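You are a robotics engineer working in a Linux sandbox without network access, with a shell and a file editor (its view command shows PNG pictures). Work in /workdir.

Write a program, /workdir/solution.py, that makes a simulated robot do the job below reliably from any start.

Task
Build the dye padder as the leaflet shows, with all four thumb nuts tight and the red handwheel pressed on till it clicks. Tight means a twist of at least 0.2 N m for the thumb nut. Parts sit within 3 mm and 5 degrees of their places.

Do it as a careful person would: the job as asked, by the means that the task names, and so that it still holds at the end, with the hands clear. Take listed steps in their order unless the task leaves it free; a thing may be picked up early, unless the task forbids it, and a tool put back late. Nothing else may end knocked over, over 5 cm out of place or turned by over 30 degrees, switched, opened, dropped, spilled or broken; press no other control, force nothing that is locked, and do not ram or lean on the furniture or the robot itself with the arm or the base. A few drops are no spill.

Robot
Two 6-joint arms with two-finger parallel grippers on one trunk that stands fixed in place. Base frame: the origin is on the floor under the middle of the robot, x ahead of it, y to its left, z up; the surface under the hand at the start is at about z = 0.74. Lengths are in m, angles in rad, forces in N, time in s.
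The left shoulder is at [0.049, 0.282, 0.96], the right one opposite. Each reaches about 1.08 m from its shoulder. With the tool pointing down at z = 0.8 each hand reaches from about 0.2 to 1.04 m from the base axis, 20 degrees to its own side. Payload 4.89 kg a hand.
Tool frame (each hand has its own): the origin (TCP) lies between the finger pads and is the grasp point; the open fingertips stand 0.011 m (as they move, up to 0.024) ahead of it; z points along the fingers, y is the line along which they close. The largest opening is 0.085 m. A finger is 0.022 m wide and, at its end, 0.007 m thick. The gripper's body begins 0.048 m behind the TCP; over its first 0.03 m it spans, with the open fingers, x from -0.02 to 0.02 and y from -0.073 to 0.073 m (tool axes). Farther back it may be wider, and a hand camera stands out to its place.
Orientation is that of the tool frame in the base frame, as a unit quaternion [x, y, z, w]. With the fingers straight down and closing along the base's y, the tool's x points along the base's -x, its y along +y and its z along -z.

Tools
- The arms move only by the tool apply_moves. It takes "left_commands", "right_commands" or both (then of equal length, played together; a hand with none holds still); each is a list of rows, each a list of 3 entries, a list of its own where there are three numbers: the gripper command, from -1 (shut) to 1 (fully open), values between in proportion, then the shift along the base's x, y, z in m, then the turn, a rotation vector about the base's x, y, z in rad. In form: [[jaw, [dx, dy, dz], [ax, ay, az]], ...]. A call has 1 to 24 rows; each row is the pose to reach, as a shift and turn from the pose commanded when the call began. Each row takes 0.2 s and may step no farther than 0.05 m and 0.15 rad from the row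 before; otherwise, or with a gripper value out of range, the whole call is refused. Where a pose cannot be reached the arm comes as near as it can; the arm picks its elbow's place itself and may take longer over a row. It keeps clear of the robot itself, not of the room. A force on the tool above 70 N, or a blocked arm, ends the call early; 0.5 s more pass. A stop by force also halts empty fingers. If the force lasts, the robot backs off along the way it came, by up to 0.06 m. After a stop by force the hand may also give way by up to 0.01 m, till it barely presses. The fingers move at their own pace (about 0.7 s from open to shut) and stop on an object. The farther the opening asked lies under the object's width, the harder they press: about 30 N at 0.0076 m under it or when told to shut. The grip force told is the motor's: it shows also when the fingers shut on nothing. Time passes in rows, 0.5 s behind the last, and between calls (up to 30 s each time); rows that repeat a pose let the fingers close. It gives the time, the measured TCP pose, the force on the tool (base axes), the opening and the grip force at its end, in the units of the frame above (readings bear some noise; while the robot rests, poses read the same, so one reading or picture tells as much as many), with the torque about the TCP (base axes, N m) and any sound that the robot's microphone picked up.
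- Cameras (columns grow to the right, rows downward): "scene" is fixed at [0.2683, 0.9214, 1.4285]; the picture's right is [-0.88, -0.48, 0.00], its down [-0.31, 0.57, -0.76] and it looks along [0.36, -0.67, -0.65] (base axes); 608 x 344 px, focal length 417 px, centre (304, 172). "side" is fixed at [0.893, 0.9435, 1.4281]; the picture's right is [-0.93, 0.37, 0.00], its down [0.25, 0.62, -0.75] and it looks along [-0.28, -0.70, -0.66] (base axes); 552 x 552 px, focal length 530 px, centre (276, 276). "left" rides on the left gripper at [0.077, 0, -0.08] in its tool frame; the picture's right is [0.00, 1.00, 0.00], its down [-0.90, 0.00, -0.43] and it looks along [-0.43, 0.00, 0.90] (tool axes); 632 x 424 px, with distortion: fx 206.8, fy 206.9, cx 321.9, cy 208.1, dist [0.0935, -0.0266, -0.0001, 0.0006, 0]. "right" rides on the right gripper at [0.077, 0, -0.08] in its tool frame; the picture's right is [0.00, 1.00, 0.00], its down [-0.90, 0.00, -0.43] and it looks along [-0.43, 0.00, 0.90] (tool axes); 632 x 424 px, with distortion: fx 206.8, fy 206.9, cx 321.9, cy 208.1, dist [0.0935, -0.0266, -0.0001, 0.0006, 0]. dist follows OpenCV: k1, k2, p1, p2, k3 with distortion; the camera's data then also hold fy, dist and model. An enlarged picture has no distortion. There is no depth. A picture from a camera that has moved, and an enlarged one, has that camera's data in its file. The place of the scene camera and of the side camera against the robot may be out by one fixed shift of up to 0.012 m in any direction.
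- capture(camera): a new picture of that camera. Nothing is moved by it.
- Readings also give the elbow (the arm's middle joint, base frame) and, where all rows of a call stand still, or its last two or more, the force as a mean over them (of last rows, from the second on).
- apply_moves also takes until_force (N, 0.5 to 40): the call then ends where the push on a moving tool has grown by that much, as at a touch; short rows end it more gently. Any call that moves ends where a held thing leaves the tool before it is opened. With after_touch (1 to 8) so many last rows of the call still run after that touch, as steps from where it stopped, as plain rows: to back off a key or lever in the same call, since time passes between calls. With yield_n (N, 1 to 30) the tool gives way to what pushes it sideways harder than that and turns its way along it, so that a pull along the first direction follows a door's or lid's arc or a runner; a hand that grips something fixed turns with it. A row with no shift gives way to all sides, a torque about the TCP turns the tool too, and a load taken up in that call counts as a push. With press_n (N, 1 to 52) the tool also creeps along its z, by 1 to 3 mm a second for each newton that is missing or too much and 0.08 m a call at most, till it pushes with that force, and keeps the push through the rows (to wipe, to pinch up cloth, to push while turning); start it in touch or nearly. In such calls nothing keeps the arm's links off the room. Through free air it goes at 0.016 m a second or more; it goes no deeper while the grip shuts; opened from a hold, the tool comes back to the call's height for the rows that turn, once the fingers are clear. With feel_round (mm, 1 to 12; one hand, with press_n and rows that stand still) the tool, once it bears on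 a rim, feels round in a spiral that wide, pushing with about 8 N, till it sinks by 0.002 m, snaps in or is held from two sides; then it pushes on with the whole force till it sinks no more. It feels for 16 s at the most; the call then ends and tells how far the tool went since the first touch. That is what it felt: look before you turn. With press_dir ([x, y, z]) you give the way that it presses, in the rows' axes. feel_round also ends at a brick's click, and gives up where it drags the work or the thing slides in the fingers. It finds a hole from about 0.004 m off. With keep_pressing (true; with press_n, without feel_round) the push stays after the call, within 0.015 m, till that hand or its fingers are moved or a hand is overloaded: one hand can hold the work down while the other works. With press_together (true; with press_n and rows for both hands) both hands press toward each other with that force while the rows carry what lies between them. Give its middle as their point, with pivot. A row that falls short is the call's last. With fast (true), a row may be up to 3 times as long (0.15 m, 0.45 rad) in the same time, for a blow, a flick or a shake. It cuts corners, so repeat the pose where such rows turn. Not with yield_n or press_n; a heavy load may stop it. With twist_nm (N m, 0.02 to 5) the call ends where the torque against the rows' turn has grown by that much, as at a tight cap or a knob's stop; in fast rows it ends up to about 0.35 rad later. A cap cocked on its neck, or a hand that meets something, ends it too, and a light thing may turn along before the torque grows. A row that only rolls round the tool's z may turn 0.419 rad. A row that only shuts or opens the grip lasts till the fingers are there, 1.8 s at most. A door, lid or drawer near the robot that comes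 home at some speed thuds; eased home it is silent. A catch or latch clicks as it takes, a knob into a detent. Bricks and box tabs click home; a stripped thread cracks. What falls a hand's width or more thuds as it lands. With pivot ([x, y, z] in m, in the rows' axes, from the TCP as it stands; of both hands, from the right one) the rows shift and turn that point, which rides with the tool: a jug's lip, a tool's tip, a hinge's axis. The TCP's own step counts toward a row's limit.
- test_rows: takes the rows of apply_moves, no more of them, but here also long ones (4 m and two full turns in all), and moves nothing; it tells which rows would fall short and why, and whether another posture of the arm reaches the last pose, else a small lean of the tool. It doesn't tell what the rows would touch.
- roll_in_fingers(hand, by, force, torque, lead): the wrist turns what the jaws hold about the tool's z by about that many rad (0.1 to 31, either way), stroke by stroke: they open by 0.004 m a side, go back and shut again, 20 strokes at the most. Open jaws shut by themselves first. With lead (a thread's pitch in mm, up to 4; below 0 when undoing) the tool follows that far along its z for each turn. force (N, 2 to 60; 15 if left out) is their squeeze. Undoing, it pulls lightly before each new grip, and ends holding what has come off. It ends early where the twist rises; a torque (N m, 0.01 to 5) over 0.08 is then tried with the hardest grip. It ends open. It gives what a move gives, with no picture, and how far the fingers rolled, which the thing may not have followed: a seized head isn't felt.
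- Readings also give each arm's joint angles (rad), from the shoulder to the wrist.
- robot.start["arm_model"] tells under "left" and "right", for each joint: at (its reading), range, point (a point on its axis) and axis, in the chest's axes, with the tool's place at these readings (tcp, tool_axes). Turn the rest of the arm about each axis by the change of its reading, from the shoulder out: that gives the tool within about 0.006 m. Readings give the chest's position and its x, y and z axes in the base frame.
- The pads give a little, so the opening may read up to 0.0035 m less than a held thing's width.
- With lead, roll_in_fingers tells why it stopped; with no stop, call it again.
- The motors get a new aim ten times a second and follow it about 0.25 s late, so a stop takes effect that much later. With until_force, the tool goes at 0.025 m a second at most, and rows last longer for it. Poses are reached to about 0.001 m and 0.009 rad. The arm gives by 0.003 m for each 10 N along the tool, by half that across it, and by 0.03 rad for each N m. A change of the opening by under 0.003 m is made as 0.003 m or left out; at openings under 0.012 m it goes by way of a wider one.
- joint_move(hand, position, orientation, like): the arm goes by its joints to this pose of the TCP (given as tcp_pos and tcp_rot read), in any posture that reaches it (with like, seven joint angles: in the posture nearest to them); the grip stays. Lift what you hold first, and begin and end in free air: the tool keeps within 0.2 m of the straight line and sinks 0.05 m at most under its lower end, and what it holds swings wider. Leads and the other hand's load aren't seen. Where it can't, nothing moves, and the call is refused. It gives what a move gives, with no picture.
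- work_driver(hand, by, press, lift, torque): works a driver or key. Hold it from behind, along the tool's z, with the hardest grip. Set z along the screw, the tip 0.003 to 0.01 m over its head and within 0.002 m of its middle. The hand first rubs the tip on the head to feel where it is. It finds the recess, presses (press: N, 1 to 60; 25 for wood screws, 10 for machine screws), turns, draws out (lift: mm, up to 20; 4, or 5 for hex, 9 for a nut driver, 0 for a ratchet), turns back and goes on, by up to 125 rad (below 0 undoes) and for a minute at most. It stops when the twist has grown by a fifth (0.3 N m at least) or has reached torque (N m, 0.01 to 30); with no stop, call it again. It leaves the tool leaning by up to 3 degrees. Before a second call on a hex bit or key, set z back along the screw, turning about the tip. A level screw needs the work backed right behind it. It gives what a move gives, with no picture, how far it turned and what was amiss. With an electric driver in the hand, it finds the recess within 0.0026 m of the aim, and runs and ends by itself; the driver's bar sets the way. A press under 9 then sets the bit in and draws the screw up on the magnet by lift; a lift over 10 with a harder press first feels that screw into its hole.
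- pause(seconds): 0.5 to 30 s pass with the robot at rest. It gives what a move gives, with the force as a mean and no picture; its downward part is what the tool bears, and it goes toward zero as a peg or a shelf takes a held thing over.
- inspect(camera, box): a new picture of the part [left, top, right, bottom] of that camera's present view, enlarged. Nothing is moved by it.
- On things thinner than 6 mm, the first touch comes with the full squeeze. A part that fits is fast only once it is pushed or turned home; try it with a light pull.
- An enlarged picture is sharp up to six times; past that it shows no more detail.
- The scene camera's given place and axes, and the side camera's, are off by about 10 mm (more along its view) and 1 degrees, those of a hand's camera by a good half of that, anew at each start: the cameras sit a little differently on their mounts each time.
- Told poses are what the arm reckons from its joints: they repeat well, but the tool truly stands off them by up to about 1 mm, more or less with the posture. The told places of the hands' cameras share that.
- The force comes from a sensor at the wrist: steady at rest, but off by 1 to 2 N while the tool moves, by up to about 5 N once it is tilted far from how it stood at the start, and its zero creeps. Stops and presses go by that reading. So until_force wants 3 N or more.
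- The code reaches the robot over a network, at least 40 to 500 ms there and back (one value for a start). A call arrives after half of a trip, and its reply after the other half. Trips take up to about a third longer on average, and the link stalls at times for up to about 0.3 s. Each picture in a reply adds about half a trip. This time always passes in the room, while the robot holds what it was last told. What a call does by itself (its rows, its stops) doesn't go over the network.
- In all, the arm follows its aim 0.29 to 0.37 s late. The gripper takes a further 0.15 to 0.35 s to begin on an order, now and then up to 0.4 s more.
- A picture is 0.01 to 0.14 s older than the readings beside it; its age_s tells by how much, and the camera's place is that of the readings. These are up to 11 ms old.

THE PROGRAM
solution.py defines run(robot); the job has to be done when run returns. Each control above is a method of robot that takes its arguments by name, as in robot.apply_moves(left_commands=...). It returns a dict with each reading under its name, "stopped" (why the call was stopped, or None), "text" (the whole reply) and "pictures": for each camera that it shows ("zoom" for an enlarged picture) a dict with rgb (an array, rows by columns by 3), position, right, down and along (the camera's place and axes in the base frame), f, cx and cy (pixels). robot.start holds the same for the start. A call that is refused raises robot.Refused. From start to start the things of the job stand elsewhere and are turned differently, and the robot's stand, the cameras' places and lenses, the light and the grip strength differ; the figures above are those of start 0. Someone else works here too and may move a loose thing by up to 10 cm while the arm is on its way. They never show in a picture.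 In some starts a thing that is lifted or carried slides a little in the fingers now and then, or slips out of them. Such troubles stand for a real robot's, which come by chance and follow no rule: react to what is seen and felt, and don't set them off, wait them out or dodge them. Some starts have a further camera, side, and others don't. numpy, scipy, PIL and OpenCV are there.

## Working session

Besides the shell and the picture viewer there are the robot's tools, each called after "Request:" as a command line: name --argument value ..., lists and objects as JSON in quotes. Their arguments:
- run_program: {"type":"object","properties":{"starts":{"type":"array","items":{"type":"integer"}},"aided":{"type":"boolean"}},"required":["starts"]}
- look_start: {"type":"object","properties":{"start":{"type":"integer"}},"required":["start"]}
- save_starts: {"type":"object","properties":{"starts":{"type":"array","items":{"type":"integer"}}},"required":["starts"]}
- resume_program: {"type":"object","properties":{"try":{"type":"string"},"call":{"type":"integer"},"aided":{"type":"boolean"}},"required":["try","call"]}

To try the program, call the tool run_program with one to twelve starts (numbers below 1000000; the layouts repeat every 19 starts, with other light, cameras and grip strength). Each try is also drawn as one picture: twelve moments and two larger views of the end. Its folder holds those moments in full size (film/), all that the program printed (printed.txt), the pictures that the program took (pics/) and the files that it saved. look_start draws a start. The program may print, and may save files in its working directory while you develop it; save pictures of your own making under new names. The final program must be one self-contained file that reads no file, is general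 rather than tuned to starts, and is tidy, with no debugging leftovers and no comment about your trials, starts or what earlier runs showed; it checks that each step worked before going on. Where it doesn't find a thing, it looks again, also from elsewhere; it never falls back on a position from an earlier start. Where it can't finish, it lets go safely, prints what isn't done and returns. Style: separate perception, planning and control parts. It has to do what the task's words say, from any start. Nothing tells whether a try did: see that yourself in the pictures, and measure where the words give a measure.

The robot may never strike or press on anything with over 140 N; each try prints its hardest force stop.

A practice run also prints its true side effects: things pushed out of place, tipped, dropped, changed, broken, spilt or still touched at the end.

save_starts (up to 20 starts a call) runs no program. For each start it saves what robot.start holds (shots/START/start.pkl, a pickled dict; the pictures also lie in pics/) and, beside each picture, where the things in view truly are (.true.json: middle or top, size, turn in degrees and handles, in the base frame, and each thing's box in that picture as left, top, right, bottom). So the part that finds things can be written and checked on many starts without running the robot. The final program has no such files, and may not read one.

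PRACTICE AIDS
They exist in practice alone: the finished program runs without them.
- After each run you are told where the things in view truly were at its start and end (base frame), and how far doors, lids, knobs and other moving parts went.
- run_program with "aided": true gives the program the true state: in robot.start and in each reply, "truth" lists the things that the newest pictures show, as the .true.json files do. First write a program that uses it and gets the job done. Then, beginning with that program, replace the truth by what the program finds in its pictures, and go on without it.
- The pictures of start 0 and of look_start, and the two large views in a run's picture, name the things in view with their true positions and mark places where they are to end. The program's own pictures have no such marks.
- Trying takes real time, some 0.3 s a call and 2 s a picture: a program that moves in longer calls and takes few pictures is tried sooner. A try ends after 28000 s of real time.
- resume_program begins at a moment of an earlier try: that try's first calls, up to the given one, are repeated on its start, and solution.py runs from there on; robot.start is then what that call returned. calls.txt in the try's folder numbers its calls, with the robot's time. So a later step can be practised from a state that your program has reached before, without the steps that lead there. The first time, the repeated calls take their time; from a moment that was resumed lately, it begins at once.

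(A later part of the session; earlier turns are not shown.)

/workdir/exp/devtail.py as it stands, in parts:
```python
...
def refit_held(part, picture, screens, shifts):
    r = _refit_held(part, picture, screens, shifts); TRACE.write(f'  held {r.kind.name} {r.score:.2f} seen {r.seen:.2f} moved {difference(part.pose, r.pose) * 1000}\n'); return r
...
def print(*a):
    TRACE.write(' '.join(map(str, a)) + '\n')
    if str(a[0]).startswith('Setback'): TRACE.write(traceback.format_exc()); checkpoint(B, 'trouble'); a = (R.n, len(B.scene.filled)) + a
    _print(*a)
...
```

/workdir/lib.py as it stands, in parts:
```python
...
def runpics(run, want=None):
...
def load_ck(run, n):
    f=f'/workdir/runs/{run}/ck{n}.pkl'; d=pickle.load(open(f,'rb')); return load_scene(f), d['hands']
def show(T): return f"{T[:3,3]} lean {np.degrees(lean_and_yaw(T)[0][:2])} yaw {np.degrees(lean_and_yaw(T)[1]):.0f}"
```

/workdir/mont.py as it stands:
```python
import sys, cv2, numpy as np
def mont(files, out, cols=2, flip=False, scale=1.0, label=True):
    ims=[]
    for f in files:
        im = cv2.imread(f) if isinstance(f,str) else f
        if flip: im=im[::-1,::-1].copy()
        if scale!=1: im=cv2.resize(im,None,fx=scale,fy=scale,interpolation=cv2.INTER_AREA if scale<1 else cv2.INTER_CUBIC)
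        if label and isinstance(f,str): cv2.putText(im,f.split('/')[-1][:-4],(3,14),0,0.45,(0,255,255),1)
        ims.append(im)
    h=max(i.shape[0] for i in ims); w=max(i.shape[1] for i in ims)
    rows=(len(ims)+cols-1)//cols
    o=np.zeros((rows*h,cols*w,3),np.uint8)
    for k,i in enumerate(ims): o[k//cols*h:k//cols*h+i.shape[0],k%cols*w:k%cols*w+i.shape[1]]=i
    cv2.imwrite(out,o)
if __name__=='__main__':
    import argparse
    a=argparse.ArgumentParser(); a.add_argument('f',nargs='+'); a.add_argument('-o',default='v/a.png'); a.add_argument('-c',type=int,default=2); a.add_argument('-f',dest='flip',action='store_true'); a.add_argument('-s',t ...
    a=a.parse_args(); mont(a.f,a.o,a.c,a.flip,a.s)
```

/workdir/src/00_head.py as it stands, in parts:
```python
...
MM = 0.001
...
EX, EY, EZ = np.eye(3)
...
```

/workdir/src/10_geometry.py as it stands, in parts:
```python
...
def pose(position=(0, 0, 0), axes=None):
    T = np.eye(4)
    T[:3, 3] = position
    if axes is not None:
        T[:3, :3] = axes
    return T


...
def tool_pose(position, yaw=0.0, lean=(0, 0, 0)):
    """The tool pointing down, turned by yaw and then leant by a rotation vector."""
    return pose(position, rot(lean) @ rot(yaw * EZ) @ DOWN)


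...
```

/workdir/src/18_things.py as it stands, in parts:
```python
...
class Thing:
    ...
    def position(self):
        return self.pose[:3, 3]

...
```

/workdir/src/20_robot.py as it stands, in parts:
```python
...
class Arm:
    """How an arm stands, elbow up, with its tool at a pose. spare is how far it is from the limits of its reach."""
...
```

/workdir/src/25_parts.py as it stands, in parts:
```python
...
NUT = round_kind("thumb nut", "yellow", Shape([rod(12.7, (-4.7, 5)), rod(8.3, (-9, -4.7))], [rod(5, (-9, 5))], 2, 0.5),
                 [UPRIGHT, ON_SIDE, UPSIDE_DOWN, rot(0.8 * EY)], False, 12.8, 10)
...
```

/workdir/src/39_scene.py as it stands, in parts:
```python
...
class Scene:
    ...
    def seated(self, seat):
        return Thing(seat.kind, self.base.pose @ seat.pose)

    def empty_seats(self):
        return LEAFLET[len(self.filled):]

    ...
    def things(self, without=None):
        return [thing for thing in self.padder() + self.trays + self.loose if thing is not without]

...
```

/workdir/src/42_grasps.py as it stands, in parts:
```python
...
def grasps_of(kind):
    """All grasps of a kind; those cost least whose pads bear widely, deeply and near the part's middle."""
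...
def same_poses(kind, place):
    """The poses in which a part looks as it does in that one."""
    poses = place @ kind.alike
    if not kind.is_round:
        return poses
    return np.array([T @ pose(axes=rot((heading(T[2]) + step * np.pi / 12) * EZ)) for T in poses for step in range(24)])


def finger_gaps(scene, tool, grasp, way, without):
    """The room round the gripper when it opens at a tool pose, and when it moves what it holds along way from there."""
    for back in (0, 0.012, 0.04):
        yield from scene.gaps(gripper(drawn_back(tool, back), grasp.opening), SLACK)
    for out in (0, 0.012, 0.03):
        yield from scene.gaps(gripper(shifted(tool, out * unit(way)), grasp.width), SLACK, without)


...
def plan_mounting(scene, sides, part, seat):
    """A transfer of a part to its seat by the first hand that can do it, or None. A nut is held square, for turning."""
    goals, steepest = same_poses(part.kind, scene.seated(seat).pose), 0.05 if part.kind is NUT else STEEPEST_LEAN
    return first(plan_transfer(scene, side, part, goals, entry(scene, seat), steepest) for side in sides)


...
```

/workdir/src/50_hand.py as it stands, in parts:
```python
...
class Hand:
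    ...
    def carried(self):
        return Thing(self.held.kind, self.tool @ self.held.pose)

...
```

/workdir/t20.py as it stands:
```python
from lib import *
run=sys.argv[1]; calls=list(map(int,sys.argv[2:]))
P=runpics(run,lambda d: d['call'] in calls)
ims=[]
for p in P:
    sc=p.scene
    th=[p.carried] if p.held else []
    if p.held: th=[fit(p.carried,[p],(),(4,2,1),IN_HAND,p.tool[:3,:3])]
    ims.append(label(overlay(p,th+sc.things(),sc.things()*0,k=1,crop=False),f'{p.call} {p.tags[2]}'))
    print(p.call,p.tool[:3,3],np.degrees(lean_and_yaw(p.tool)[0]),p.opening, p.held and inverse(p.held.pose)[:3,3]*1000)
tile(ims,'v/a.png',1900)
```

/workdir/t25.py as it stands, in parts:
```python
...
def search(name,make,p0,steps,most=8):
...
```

```bash
cd /workdir && grep -h "roll_in" runs/025_start194/trace.txt | cut -c1-700 | sed -e "s/\['hand.*'lead'\]//" | head -4; for r in 190 191 192 193 194 201 203 205 206 207; do echo "== $r"; grep -h -B2 -A0 "roll_in" runs/022_start$r/trace.txt | grep -v "^--" | python3 -c "
import sys,re
out=''
for l in sys.stdin:
    z=re.search(r'p\[[^,]*, [^,]*, ([0-9.]*)\]',l).group(1)
    if 'roll_in' in l:
        m=re.search(r'rolled[^0-9]*([0-9.]+)',l); out+=f' {float(z)*1000:.1f}({m and m.group(1)}{\"T\" if \"torque asked\" in l else \"\"})'
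    elif ' 2 []' in l or ' 3 []' in l: out+=f'\n  start {float(z)*1000:.1f}'
print(out[1:])"; done
```

```text
1052 roll_in_fingers right 0  t=2432.5 real 303.6 F[-0.4, -2.4, 0.8] M[0.36, -0.04, 0.03] w0.0388 g0.0 p[0.547, 0.0121, 0.9036] {'fingers rolled': 15.708, 'strokes': 6} 
1053 roll_in_fingers right 0  t=2496.2 real 343.9 F[0.1, -2.3, 1.0] M[0.34, 0.02, 0.04] w0.0388 g0.1 p[0.5475, 0.0121, 0.9022] {'fingers rolled': 15.708, 'strokes': 6} 
1054 roll_in_fingers right 0  t=2523.7 real 174.5 F[0.1, -2.3, 1.4] M[0.34, 0.04, 0.02] w0.0 g29.4 p[0.5478, 0.0116, 0.9051] {'stopped': 'the grip shut on nothing', 'fingers rolled': 0.663, 'strokes': 1} 
1055 roll_in_fingers right 0  t=2526.0 real 30.6 F[0.3, -2.2, 1.4] M[0.33, 0.05, 0.02] w0.0 g29.3 p[0.5478, 0.0116, 0.9051] {'stopped': 'the jaws are shut, and hold nothing'} 
== 190
  start 899.6 897.3(15.708) 895.3(15.708) 895.2(3.944T)
  start 900.7 897.9(15.708) 895.9(15.708) 895.5(3.944T)
  start 900.5 898.3(15.708) 898.0(15.708) 897.6(3.944T)
  start 901.2 899.4(15.708) 897.0(15.708) 896.8(3.944T)
== 191
  start 901.6 898.1(15.708) 894.7(15.708) 894.1(4.451T)
  start 903.4 901.6(15.708) 899.9(15.708) 899.4(3.979T)
  start 901.7 898.9(15.708) 895.9(15.708) 895.3(3.979T)
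  start 904.6 902.4(15.708) 900.3(15.708) 899.9(3.979T)
== 192
  start 901.7 898.6(15.708) 896.3(15.708) 896.0(3.927T)
  start 901.1 898.9(15.708) 897.2(15.708) 896.9(3.927T)
  start 900.8 898.8(15.708) 896.2(15.708) 895.6(3.927T)
  start 901.8 898.3(15.708) 895.9(15.708) 895.3(3.491T)
== 193
  start 901.6 899.0(15.708) 895.1(15.708) 894.7(3.508T)
  start 905.8 903.3(15.708) 900.9(15.708) 900.0(7.086T)
  start 901.7 898.5(15.708) 896.1(15.708) 895.8(3.962T)
  start 901.1 898.6(15.708) 896.0(15.708) 894.8(3.962T)
== 194
  start 901.8 898.9(15.708) 895.9(15.708) 895.1(3.962T)
  start 901.1 900.0(15.708) 897.9(15.708) 897.8(3.962T)
  start 904.1 900.8(15.708) 899.4(15.708) 899.4(3.962T)
== 201
  start 902.0 899.4(15.708) 896.6(15.708) 896.1(3.962T)
  start 902.1 900.2(15.708) 898.2(15.708) 897.5(3.979T)
  start 901.8 898.9(15.708) 896.2(15.708) 896.2(3.979T)
== 203
  start 901.8 900.0(15.708) 897.6(15.708) 897.1(4.381T)
  start 901.0 897.6(15.708) 896.1(15.708) 895.7(3.491T)
  start 901.9 900.4(15.708) 898.0(15.708) 897.7(3.491T)
  start 901.1 899.9(15.708) 897.5(15.708) 897.1(3.927T)
== 205
  start 901.0 898.6(15.708) 897.2(15.708) 896.4(3.944T)
  start 902.7 901.0(15.708) 898.4(15.708) 897.2(3.944T)
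== 206
  start 899.7 898.2(15.708) 894.7(15.708) 895.2(3.962T)
  start 901.0 899.5(15.708) 897.8(15.708) 897.5(3.962T)
  start 901.4 898.9(15.708) 896.6(15.708) 895.6(3.508T)
  start 902.0 898.7(15.708) 896.2(15.708) 895.5(3.962T)
== 207
  start 900.4 897.8(15.708) 894.4(15.708) 893.3(4.014T)
  start 903.0 899.4(15.708) 896.9(15.708) 896.8(4.014T)
  start 902.6 899.6(15.708) 898.1(15.708) 898.1(3.997T)
```

```bash
cd /workdir && cat > t54.py <<'E'
from lib import *
sc,h=load_ck('025_start194',1066); seat=sc.empty_seats()[0]; part=[t for t in sc.loose if t.kind is NUT and t.position[2]>0.8][0]; print(part.position,part.pose[:3,2])
for side in (1,-1):
    t=plan_mounting(sc,[side],part,seat); print(side,Arm(side,tool_pose(part.position)).spare,t and (show(t.pick),t.grasp.tool[:3,3]))
g=[g for g in grasps_of(NUT) if g.tool[2,2]<-0.99 and abs(g.tool[0,3])<1e-4]
for x in g: print(x.tool[:3,3]*1000,x.cost,[min(finger_gaps(sc,T@x.tool,x,0.04*EZ,part)) for T in same_poses(NUT,part.pose)[:24:6]])
E
python t54.py; sed -n '/^1[0-9][0-9][0-9] /p' runs/025_start194/trace.txt | awk '{for(i=1;i<=NF;i++) if($i=="real") {s[$2]+=$(i+1); n[$2]++}} END{for(k in s) print k,n[k],s[k]/n[k]}'; awk '{for(i=1;i<=NF;i++) if($i=="real") {s[$2]+=$(i+1); n[$2]++}} END{for(k in s) print k,n[k],s[k]/n[k]}' runs/022_start190/trace.txt; cat runs/022_start190/printed.txt
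```

```text
[0.55 0.01 0.88] [-0.    0.02  1.  ]
1 0.12 None
-1 0.12 None
[-0.    0.   22.55] 1.0914615906629554 [0.004, 0.004, 0.004, 0.004]
[-0.    0.   20.55] 0.9300289925167577 [0.004, 0.004, 0.004, 0.004]
[-0.    0.   18.55] 0.8014642178349297 [0.004, 0.004, 0.004, 0.004]
[-0.    0.   15.55] 0.6837849443924936 [np.float64(0.0037472349050706607), np.float64(0.0022901255678243275), np.float64(0.003747234905070767), np.float64(0.002290125567824321)]
[-0.    0.   11.55] 0.6475858493698692 [np.float64(0.0036331005030941985), np.float64(0.0021785992241968033), np.float64(0.0036331005030941967), np.float64(0.0021785992241968033)]
[-0.    0.    6.55] 0.6208478814554307 [np.float64(0.003631396017402302), np.float64(0.0021785992241968033), np.float64(0.003631396017402304), np.float64(0.0021785992241968102)]
inspect 266 1.33496
roll_in_fingers 6 150.35
apply_moves 312 4.47212
19 1 4839
inspect 239 2.01548
roll_in_fingers 12 177.692
apply_moves 500 4.18
filled 19 calls 751 robot 2138 real 4839
```

```bash
cd /workdir && cat > t56.py <<'E'
from lib import *
for run in sorted(glob.glob('runs/02[245]_start*')):
    P=runpics(run[5:],lambda d: d['held'] and d['held'][0]=='thumb nut' and 'slide' in d['tags']); out=[]
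    for p in P:
        sc=p.scene; seat=sc.empty_seats()[0]; g=sc.seated(seat).position
        f=refit_held(p.carried,p,sc.things(),np.outer(range(-4,13,4),MM*EZ))
        out.append('%d:%.1f/%.1f(%.1f)'%(p.call,(p.carried.position-g)[2]*1000,(f.position-g)[2]*1000,np.linalg.norm((f.position-g)[:2])*1000))
    print(run[5:],' '.join(out))
E
python t56.py; python t20.py 025_start194 1043 1048; python t20.py 025_start194 1043 1048 >/dev/null
```

```text
022_start190 582:8.5/8.4(0.3) 616:9.6/9.4(1.0) 651:8.3/8.3(0.7) 685:9.8/9.6(0.6)
022_start191 690:7.7/7.7(0.4) 727:8.1/8.0(1.2) 762:7.7/7.7(1.1) 799:7.5/7.5(1.5)
022_start192 622:8.6/8.6(0.6) 657:8.9/8.9(1.0) 692:8.6/8.5(0.1) 727:8.8/8.7(0.4)
022_start193 885:6.9/7.0(0.6) 919:12.6/12.5(0.6) 1068:6.8/6.9(1.6) 1103:15.1/15.1(0.4) 1106:9.3/9.2(1.0)
022_start194 746:6.9/7.0(1.1) 781:8.7/8.6(0.3) 886:7.1/7.1(0.6)
022_start197 
022_start200 
022_start201 851:7.3/7.3(0.9) 885:9.0/8.9(0.5) 1015:6.5/6.4(0.3)
022_start203 604:9.1/9.0(0.9) 638:15.0/15.0(0.2) 641:9.6/9.6(1.0) 676:8.8/8.8(0.8) 711:8.9/8.9(0.4)
022_start205 682:9.6/9.5(0.3) 719:7.3/7.2(0.6) 756:7.0/7.0(0.6)
022_start206 565:8.4/8.3(0.4) 686:7.5/7.4(0.3) 721:8.0/7.7(0.6) 758:8.1/8.0(0.7)
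022_start207 706:7.4/7.6(1.3) 743:7.5/7.6(1.3) 780:7.2/7.0(0.6)
024_start200 750:7.9/7.8(0.4)
025_start194 1048:12.3/12.3(0.2)
1043 [0.55 0.01 0.92] [-0.25  0.07  0.  ] 0.026 [-0.    0.   18.55]
1048 [0.55 0.01 0.91] [ 1.14 -2.02  0.  ] 0.026 [-0.85 -0.03 18.86]
```

View /workdir/v/a.png

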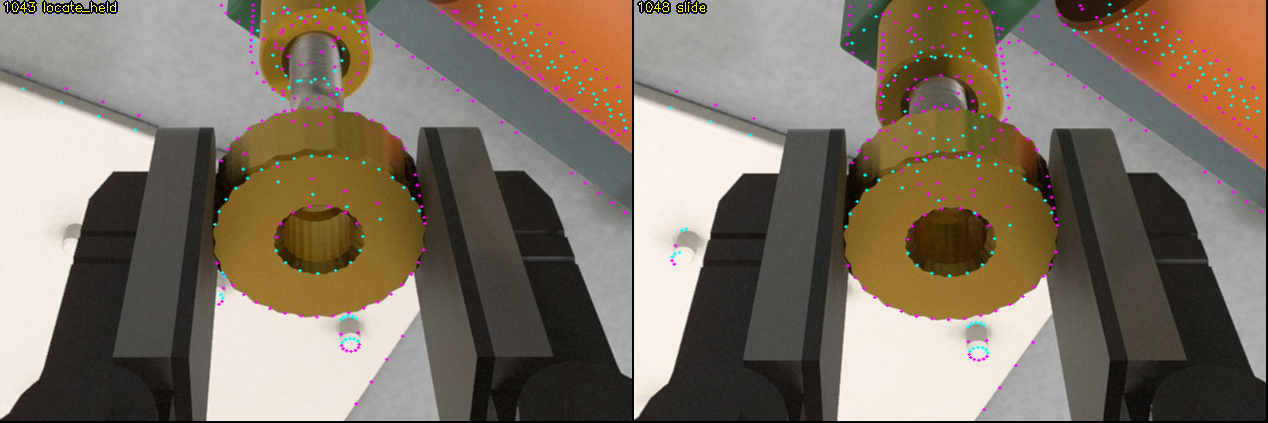

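```bash
cd /workdir && ls && wc -l src/* && cat build.py
```

```text
build.py
cal006.pkl
cal007.pkl
cal008.pkl
cal009.pkl
dev.py
e1.py
e10.py
e11.py
e12.py
e13.py
e2.py
e3.py
e4.py
e5.py
e6.py
e7.py
e8.py
e9.py
ed.py
exp
f.sh
heights.pkl
lib.py
mont.py
old
pics
runs
sets.pkl
shots
solution.py
src
start0
t10.py
t11.py
t12.py
t13.py
t14.py
t15.py
t16.py
t17.py
t18.py
t19.py
t2.py
t20.py
t21.py
t22.py
t23.py
t24.py
t25.py
t26.py
t27.py
t28.py
t29.py
t3.py
t30.py
t31.py
t32.py
t33.py
t34.py
t35.py
t36.py
t40.py
t41.py
t42.py
t50.py
t51.py
t52.py
t53.py
t54.py
t55.py
t56.py
t7.py
t8.py
t9.py
tr.sh
v
   33 src/00_head.py
   93 src/10_geometry.py
  108 src/15_shapes.py
   63 src/18_things.py
   62 src/20_robot.py
   86 src/25_parts.py
  104 src/30_pictures.py
  101 src/35_fit.py
  301 src/38_find.py
  124 src/39_scene.py
   74 src/40_paths.py
  160 src/42_grasps.py
   72 src/44_drag.py
  120 src/50_hand.py
  441 src/60_job.py
 1942 total
import glob, sys
s=''.join(open(f).read() for f in sorted(glob.glob('/workdir/src/[0-9]*.py')))
if len(sys.argv)>1:
    a=sys.argv[2:]
    s+=open('/workdir/exp/devtail.py').read()+'RESUME = %r\n'%['/workdir/runs/%s/ck%s.pkl'%(r,n) for r,n in zip(a[::2],a[1::2])]+open('/workdir/exp/%s.py'%sys.argv[1]).read()
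open('/workdir/solution.py','w').write(s); compile(s,'solution.py','exec')
```

```bash
cd /workdir && cat src/60_job.py
```

```text
# ---------------------------------------------------------------------------------------------
# The job
# ---------------------------------------------------------------------------------------------

# Views of the bare table for finding a camera's mount: offset of the spot looked at, yaw, distance, slant.
MOUNT_VIEWS = [((0, 0.06), 0, 0.32, 0.43), ((0, -0.06), 0, 0.32, 0.43), ((0.03, 0), 0, 0.29, 0), ((0, 0.05), 1.2, 0.3, 0),
               ((0, -0.03), 1.5, 0.27, 0.7), ((0, 0), 0, 0.3, 0.85), ((0, 0.04), -1.4, 0.27, 0.5), ((0, -0.05), -1.4, 0.3, 0)]
SURVEY_ROWS = [(0.37, 0.0), (0.56, 0.0), (0.68, 0.3)]
SURVEY_SPANS = {1: np.linspace(0.8, 0.2, 7), -1: np.linspace(-0.4, 0.1, 6)}
VIEW_OFFSETS = np.array([(0, 0, 0), (0.03, 0.04, -0.03), (0.01, -0.04, 0.01)])
TWISTS = (0.022, -0.022, 0)
SHORT_OF_HOME = {BUFFER: 0.028, NUT: 0.0125, WHEEL: 0.008}
SOFT_GRIP, NUT_BITE = 1.9 * MM, 5.5 * MM


class Builder:
    """Looks at the table and builds the padder, step by step as the leaflet shows."""

    def __init__(self, robot):
        self.scene, self.side = Scene(), 1
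        self.hands = {side: Hand(robot, name) for name, side in SIDES.items()}
        self.mishaps = (Trouble, robot.Refused, ValueError)
        self.begun = self.fastened = False

    # Moving about

    def travel(self, hand, goal):
        hand.move(*plan_travel(self.scene, hand.side, hand.tool, goal, hand.opening, hand.held))

    def park(self, hand):
        rest = tool_pose((0.31, 0.68 * hand.side, 1.1), 0.6 * hand.side)
        if np.linalg.norm(difference(hand.tool, rest)) > 0.02:
            self.travel(hand, rest)

    def use(self, side):
        """The hand on that side, with the other one out of its way."""
        self.park(self.hands[-side])
        self.side = side
        return self.hands[side]

    def hand_for(self, thing):
        """The hand that reaches a thing more easily; if in doubt, the one in use."""
        def ease(side):
            return min(Arm(side, tool_pose(thing.position)).spare, 0.13) + 0.02 * (side == self.side)

        return self.use(max(self.hands, key=ease))

    # Looking

    def calibrate(self, hand, offset):
        middle, pictures = np.array([0.44, 0.08 + 0.3 * hand.side, TABLE_Z]) + offset * [1, 1, 0], []
        for (ahead, aside), yaw, distance, slant in MOUNT_VIEWS:
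            tool = tool_pose((0, 0, 0), hand.side * yaw) @ pose(axes=rot(slant * EY))
            camera = tool @ CAMERA_MOUNT
            hand.move(shifted(tool, middle + [ahead, hand.side * aside, 0] - distance * camera[:3, 2] - camera[:3, 3]))
            pictures.append(hand.inspect((166, 50, 476, 258)))
        hand.white = np.median([np.median(picture.rgb, axis=(0, 1)) for picture in pictures], axis=0)
        hand.mount = find_mount(pictures, middle)

    def survey(self, offset):
        """Looks over the whole table, from places that are shifted by offset."""
        rows = []
        for side, span in SURVEY_SPANS.items():
            hand = self.use(side)
            hand.release(FULL_OPENING)
            for row, (x, lean) in enumerate(SURVEY_ROWS):
                tool = tool_pose(offset, 0, -lean * EY)
                tools = [shifted(tool, [x, y, 1.14] - tool[:3, :3] @ CAMERA_MOUNT[:3, 3]) for y in span]
                rows.append(self.tour(hand, tools[::-1] if row % 2 else tools, lambda: hand.inspect((148, 0, 496, 232))))
        self.scene.read(rows)

    def tour(self, hand, tools, take_picture):
        """Pictures from those of the tool poses that the arm gets to."""
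        pictures = []
        for tool in tools:
            with contextlib.suppress(OutOfReach):
                self.travel(hand, tool)
                pictures.append(take_picture())
        return pictures

    def look_closely(self, hand, points):
        if not hand.held:
            hand.release(FULL_OPENING)
        return self.tour(hand, plan_views(self.scene, hand.side, points, hand.held), lambda: hand.look(points, 0.015))

    def locate(self, hand, part):
        """Brings a loose part's pose up to date."""
        found = refind(self.scene, part, self.look_closely(hand, part.hull()))
        if not found:
            raise Trouble(f"the {part.kind.name} is no longer where it was seen")
        part.pose, part.score = found.pose, found.score

    def locate_base(self, hand, pictures, reaches=(6, 3, 1.5, 1)):
        """Brings the base's pose up to date. Tells whether the pictures show it well enough for that."""
        carried = [Thing(hand.held.kind, picture.tool @ hand.held.pose) for picture in pictures if hand.held]
        found = refit_base(self.scene, pictures, carried, reaches)
        if found:
            self.scene.base.pose = found.pose
        return bool(found)

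    def seek_base(self, hand):
        if not self.locate_base(hand, self.look_closely(hand, self.scene.base.hull()), (16, 10, 6, 3, 1.5, 1)):
            raise Trouble("the base is no longer where it was seen")

    def track_held(self, hand, screens=(), shifts=(0,)):
        """Brings the pose of the part in the fingers up to date, as it may have slid or turned. Returns the fit."""
        picture = hand.look(hand.carried().hull(), 0.012)
        found = refit_held(hand.carried(), picture, screens, shifts)
        if found.score < 0.7 and found.seen > 0.3:
            picture = hand.look(hand.carried().hull(), 0.025)
            far = search_held(hand.carried(), picture, screens)
            found = far if far.score > found.score + 0.05 else found
        if found.score > (SURE_SCORE if screens else GOOD_SCORE):
            hand.held.pose = inverse(hand.tool) @ found.pose
        return found

    def locate_held(self, hand):
        if self.track_held(hand).score < GOOD_SCORE:
            raise Trouble(f"the {hand.held.kind.name} does not sit in the fingers as it should")

    def examine(self, seat):
        """The part that is in a seat or on its way there; None if there is none."""
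        seated, shape = self.scene.seated(seat), seat.kind.shape
        hand = self.hand_for(seated)
        farthest = (entry(self.scene, seat), 6 * MM / shape.radius) if len(shape.holes.centres) else (0.015 * EZ, 0)
        for way, tilt in ((0 * EZ, 0), farthest):
            pictures = self.look_closely(hand, np.r_[seated.hull(), seated.hull() + way])
            part = find_seated(self.scene, seat, way, pictures, tilt)
            if part:
                return part
        return None

    # Handling

    def draw_base(self):
        """Draws the base by a post to where both hands reach all of it."""
        for _ in range(5):
            pull = plan_pull(self.scene)
            if not pull:
                return
            hand = self.use(pull[0])
            self.seek_base(hand)
            side, tools = plan_pull(self.scene) or pull
            hand = self.use(side)
            hand.set_jaws(0.024)
            self.travel(hand, drawn_back(tools[0], 0.07))
            if hand.feel(tools[0], 4 * MM):
                hand.move(drawn_back(hand.tool, 0.05))
                raise Trouble("the fingers met something on their way to a post")
            hand.set_jaws(0)
            grip = inverse(self.scene.base.pose) @ tools[0]
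            with contextlib.suppress(Trouble):
                hand.follow(tools[1:])
            self.scene.base.pose = tools[nearest(tools, hand.tool)] @ inverse(grip)
            hand.set_jaws(0.024)
            hand.move(drawn_back(hand.tool, 0.07))
            self.seek_base(hand)

    def take_hold(self, hand, part, transfer):
        grasp = transfer.grasp
        hand.set_jaws(grasp.opening)
        self.travel(hand, drawn_back(transfer.pick, 0.04))
        if hand.feel(transfer.pick, 3 * MM):
            if np.linalg.norm(difference(hand.tool, transfer.pick)[:3]) > 2 * MM:
                hand.move(drawn_back(transfer.pick, 0.04))
                raise Trouble(f"the fingers met something on their way to the {part.kind.name}")
            hand.move(drawn_back(hand.tool, 1.5 * MM))
        if not hand.close(grasp.width - SOFT_GRIP if part.kind is BUFFER else 0) or abs(hand.opening - grasp.width + MM) > 3 * MM:
            hand.set_jaws(grasp.opening)
            hand.move(drawn_back(transfer.pick, 0.04))
            raise Trouble(f"the fingers did not close on the {part.kind.name}")
        self.scene.loose.remove(part)
        hand.held = Thing(part.kind, inverse(grasp.tool))

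    def pick(self, hand, part, transfer):
        self.take_hold(hand, part, transfer)
        hand.move(shifted(hand.tool, 0.04 * EZ), step=0.01)

    def let_go(self, hand, way):
        hand.release(max(hand.opening + 2 * SLACK, 0.014))
        hand.move(shifted(hand.tool, way), step=0.02)

    def set_down(self, hand, goal):
        """Lays the part in the hand on the table, and returns it."""
        self.travel(hand, shifted(goal, 0.04 * EZ) @ inverse(hand.held.pose))
        with contextlib.suppress(Trouble):
            self.locate_held(hand)
        tool = goal @ inverse(hand.held.pose)
        hand.move(shifted(tool, 0.04 * EZ))
        hand.feel(shifted(tool, 6 * MM * EZ), 4 * MM) or hand.feel(shifted(tool, -2 * MM * EZ), 1.5 * MM, 4)
        part = Thing(hand.held.kind, goal)
        self.let_go(hand, 0.04 * EZ)
        self.scene.loose.append(part)
        return part

    def align(self, hand, seat, goal):
        """Holds the part at the start of its way in; goal is in the base's frame."""
        def start(farther):
            way = entry(self.scene, seat)
            return shifted(self.scene.base.pose @ goal, way + farther * unit(way)) @ inverse(hand.held.pose)

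        self.travel(hand, start(0.01))
        self.locate_held(hand)
        if not self.locate_base(hand, [hand.look(self.scene.base.hull(), 0.012)]):
            self.seek_base(hand)
            self.travel(hand, start(0.01))
            self.locate_held(hand)
        for _ in range(3):
            if not can_insert(self.scene, hand.held, hand.opening, seat, self.scene.base.pose @ goal):
                raise Trouble(f"the {hand.held.kind.name} has slid too far in the fingers")
            step = difference(hand.tool, start(0.01))
            if np.linalg.norm(step[:3]) < 4 * MM and np.linalg.norm(step[3:]) < 0.06:
                break
            hand.move(start(0.01))
            self.locate_held(hand)
        hand.move(start(4 * MM))
        hand.tool = hand.reading
        hand.move(start(0))

    def straighten(self, hand, seat, goal):
        """Turns a part that has tipped in the fingers back about its leading end. Tells whether there was need."""
        part, out = hand.carried(), unit(entry(self.scene, seat))
        turn = turn_onto(part.pose[:3, :3] @ goal[:3, :3].T @ out, out)
        if np.linalg.norm(turn) < 0.1:
            return False
        if not can_insert(self.scene, hand.held, hand.opening, seat, goal):
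            raise Trouble(f"the {seat.kind.name} has turned in the fingers")
        end = part.position + out * ((part.hull() - part.position) @ out).min()
        hand.move(pose(end, rot(turn)) @ shifted(hand.tool, -end))
        return True

    def slide(self, hand, seat, goal, home):
        """Slides the part into its seat, feeling round where it catches. Tells whether it came that near to home."""
        way = entry(self.scene, seat)
        out, twists, width = unit(way), list(TWISTS), hand.opening

        def left():
            return (hand.carried().pose - goal)[:3, 3] @ out

        for _ in range(10):
            for end, step in ((np.linalg.norm(way) - 0.011, 1.5), (home + 5 * MM, 4.5), (home - 6 * MM, 1.5)):
                if end < left() and hand.feel(shifted(hand.tool, (end - left()) * out), step * MM, 6):
                    break
            if abs(hand.opening - width) > 5 * MM:
                raise Trouble(f"the {seat.kind.name} has turned in the fingers")
            if left() < home + 0.012 or seat.kind is BUFFER:
                self.track_held(hand, self.scene.things(), np.outer(range(-4, 13, 4), MM * out))
                if self.straighten(hand, seat, goal):
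                    continue
            if left() < home:
                return seat.kind is not WHEEL or self.press(hand)
            before, caught = left(), hand.tool
            hand.feel_round(-out, 2.5 * MM)
            if left() > before - 2 * MM and left() > home:
                if not twists:
                    break
                hand.move(shifted(caught, 2 * MM * out))
                hand.move(nudged(goal, np.r_[left() * out, twists.pop(0) * out]) @ inverse(hand.held.pose))
        return False

    def insert(self, hand, seat, goal):
        """Brings the part in the hand into its seat. One that will neither go in nor come out is let go of."""
        goal = inverse(self.scene.base.pose) @ goal
        for home in (2 * MM, 4 * MM):
            self.align(hand, seat, goal)
            way, start = entry(self.scene, seat), hand.tool
            try:
                if self.slide(hand, seat, self.scene.base.pose @ goal, SHORT_OF_HOME.get(seat.kind, home)):
                    return
                if hand.feel(shifted(hand.tool, (start - hand.tool)[:3, 3] + 0.01 * unit(way)), 4 * MM, 15):
                    raise Trouble(f"the {seat.kind.name} is stuck")
            except Trouble:
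                self.let_go(hand, way)
                raise
        raise Trouble(f"the {seat.kind.name} does not go home")

    def fetch(self, part, seat):
        """Picks up a part in a grasp that suits its seat, after laying it otherwise if need be.

        Returns the hand and the part's goal, or None if the part can't be gripped.
        """
        hand = self.hand_for(part)
        for _ in range(7):
            self.locate(hand, part)
            sides = (hand.side, -hand.side)
            mounting = plan_mounting(self.scene, sides, part, seat)
            transfer = mounting or plan_turning(self.scene, sides, part, seat)
            if not transfer:
                break
            if transfer.side != hand.side:
                hand = self.use(transfer.side)
                continue
            self.pick(hand, part, transfer)
            if mounting:
                return hand, transfer.goal
            part = self.set_down(hand, transfer.goal)
        return None

    def tighten(self, hand):
        """Starts the nut on its thread, turning it about its own axis; then grips it squarely and screws it down."""
        nut, grip = hand.carried().position, hand.tool
        stroke = Arm(hand.side, grip).roll + 2.6
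        turns = np.linspace(0, stroke, int(stroke / 0.135) + 2)[1:]
        with contextlib.suppress(OutOfReach):
            hand.follow([pose(nut - turn / (2 * np.pi) * PITCH * EZ, rot(-turn * EZ)) @ shifted(grip, -nut)
                         for turn in turns], twist_nm=NUT_TORQUE / 2)
        height = hand.carried().position[2] + tip_ahead(hand.opening) - NUT_BITE
        hand.release(hand.opening + 2 * SLACK)
        hand.tool = hand.reading
        hand.move(tool_pose((*nut[:2], height), lean_and_yaw(hand.tool)[1]))
        self.fastened = any(hand.screw(31) for _ in range(6))

    def press(self, hand):
        """Pushes the handwheel along its shaft in short steps. Tells whether it clicked."""
        for _ in range(14):
            hand.play([shifted(hand.tool, -1.5 * MM * self.scene.base.pose[:3, 0])])
            self.fastened = "snap" in hand.heard or "click" in hand.heard
            if self.fastened:
                break
        return self.fastened

    def push_down(self, seat, part):
        """Pushes a buffer down its post with the fingertips, one on each side of the post."""
        hand, seated = self.hand_for(part), self.scene.seated(seat)
        hand.set_jaws(0.012)
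        tips = tool_pose(seated.position + tip_ahead(0.012) * EZ, Arm(hand.side, tool_pose(seated.position)).heading)
        over = shifted(tips, entry(self.scene, seat) + 0.02 * EZ)
        self.travel(hand, over)
        hand.feel(shifted(tips, 8 * MM * EZ), 2 * MM, 10)
        hand.move(over)

    def bring(self, seat, parts):
        """Puts the first of the parts that can be gripped in the seat."""
        fetched = first(self.fetch(part, seat) for part in parts)
        if not fetched:
            raise Trouble(f"no {seat.kind.name} is to be had")
        hand, goal = fetched
        hand.heard, self.begun, self.fastened = "", True, False
        self.insert(hand, seat, goal)
        try:
            if seat.kind is NUT:
                self.tighten(hand)
        finally:
            self.let_go(hand, entry(self.scene, seat))

    def mend(self, seat, part):
        """Deals with a part that is at its seat but not home."""
        straight = part.misfit(self.scene.seated(seat).pose)[1] < 0.15
        if seat.kind is BUFFER and straight:
            return self.push_down(seat, part)
        self.scene.loose.append(part)
        if seat.kind not in (NUT, WHEEL) or not straight:
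            return self.bring(seat, [part])
        side = self.hand_for(part).side
        transfer = plan_mounting(self.scene, (side, -side), part, seat)
        if not transfer:
            raise Trouble(f"the {seat.kind.name} can't be gripped again")
        hand = self.use(transfer.side)
        self.take_hold(hand, part, transfer)
        try:
            self.tighten(hand) if seat.kind is NUT else self.press(hand)
        finally:
            self.let_go(hand, entry(self.scene, seat))

    def is_home(self, seat, part, limit):
        place, out = self.scene.seated(seat).pose, unit(entry(self.scene, seat))
        off, angle = part.position - place[:3, 3], part.misfit(place)[1]
        short, aside = off @ out, np.linalg.norm(np.cross(off, out))
        if seat.kind in (NUT, WHEEL):
            return aside < 4 * MM and angle < 0.12 and (short < 3.5 * MM if self.fastened else seat.kind is WHEEL and short < MM)
        return aside < limit and angle < np.radians(5) and short < limit + 0.6 * MM

    def mount(self, seat):
        """Puts a part in its seat, unless one is there already, and sees to it that it sits as it should."""
        part = self.examine(seat) if self.begun else None
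        if part:
            self.scene.loose = [other for other in self.scene.loose if np.linalg.norm(other.middle() - part.middle()) > 0.01]
        else:
            self.bring(seat, sorted((part for part in self.scene.loose if part.kind is seat.kind), key=score_of)[::-1])
            part = self.examine(seat)
        for limit in (2.2 * MM, 3 * MM, 3 * MM):
            if not part:
                break
            if self.is_home(seat, part, limit):
                self.scene.filled.append(seat)
                self.begun = self.fastened = False
                return
            self.mend(seat, part)
            part = self.examine(seat)
        raise Trouble(f"the {seat.kind.name} does not sit in its place")

    def empty_hands(self):
        for hand in self.hands.values():
            if hand.held:
                goal = plan_laying_down(self.scene, hand.side, hand.held, hand.opening, self.scene.empty_seats()[0])
                if goal is None:
                    raise Trouble(f"there is no place to lay the {hand.held.kind.name} down")
                self.set_down(hand, goal)
            elif hand.grips:
                self.let_go(hand, 0.04 * EZ)

    def work(self, offset):
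        """Looks at everything anew and does the steps of the leaflet that are left."""
        self.empty_hands()
        for side, hand in self.hands.items():
            if hand.mount is CAMERA_MOUNT:
                self.calibrate(self.use(side), offset)
        self.survey(offset)
        self.draw_base()
        for seat in self.scene.empty_seats():
            self.mount(seat)

    def withdraw(self):
        with contextlib.suppress(*self.mishaps):
            self.empty_hands()
        for hand in self.hands.values():
            with contextlib.suppress(*self.mishaps):
                self.park(hand)

    def build(self):
        """Works till all is done or one step has failed too often. Returns the seats that are still empty."""
        setbacks = []
        while len(setbacks) < 24 and setbacks.count(len(self.scene.filled)) < 7:
            try:
                self.work(VIEW_OFFSETS[len(setbacks) % len(VIEW_OFFSETS)])
                break
            except self.mishaps as mishap:
                print(f"Setback: {mishap}.")
                setbacks.append(len(self.scene.filled))
        self.withdraw()
        return self.scene.empty_seats()


def run(robot):
    left_over = Builder(robot).build()
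    if left_over:
        print("Not done:", ", ".join(seat.kind.name for seat in left_over))
    else:
        print("The padder is built.")
```

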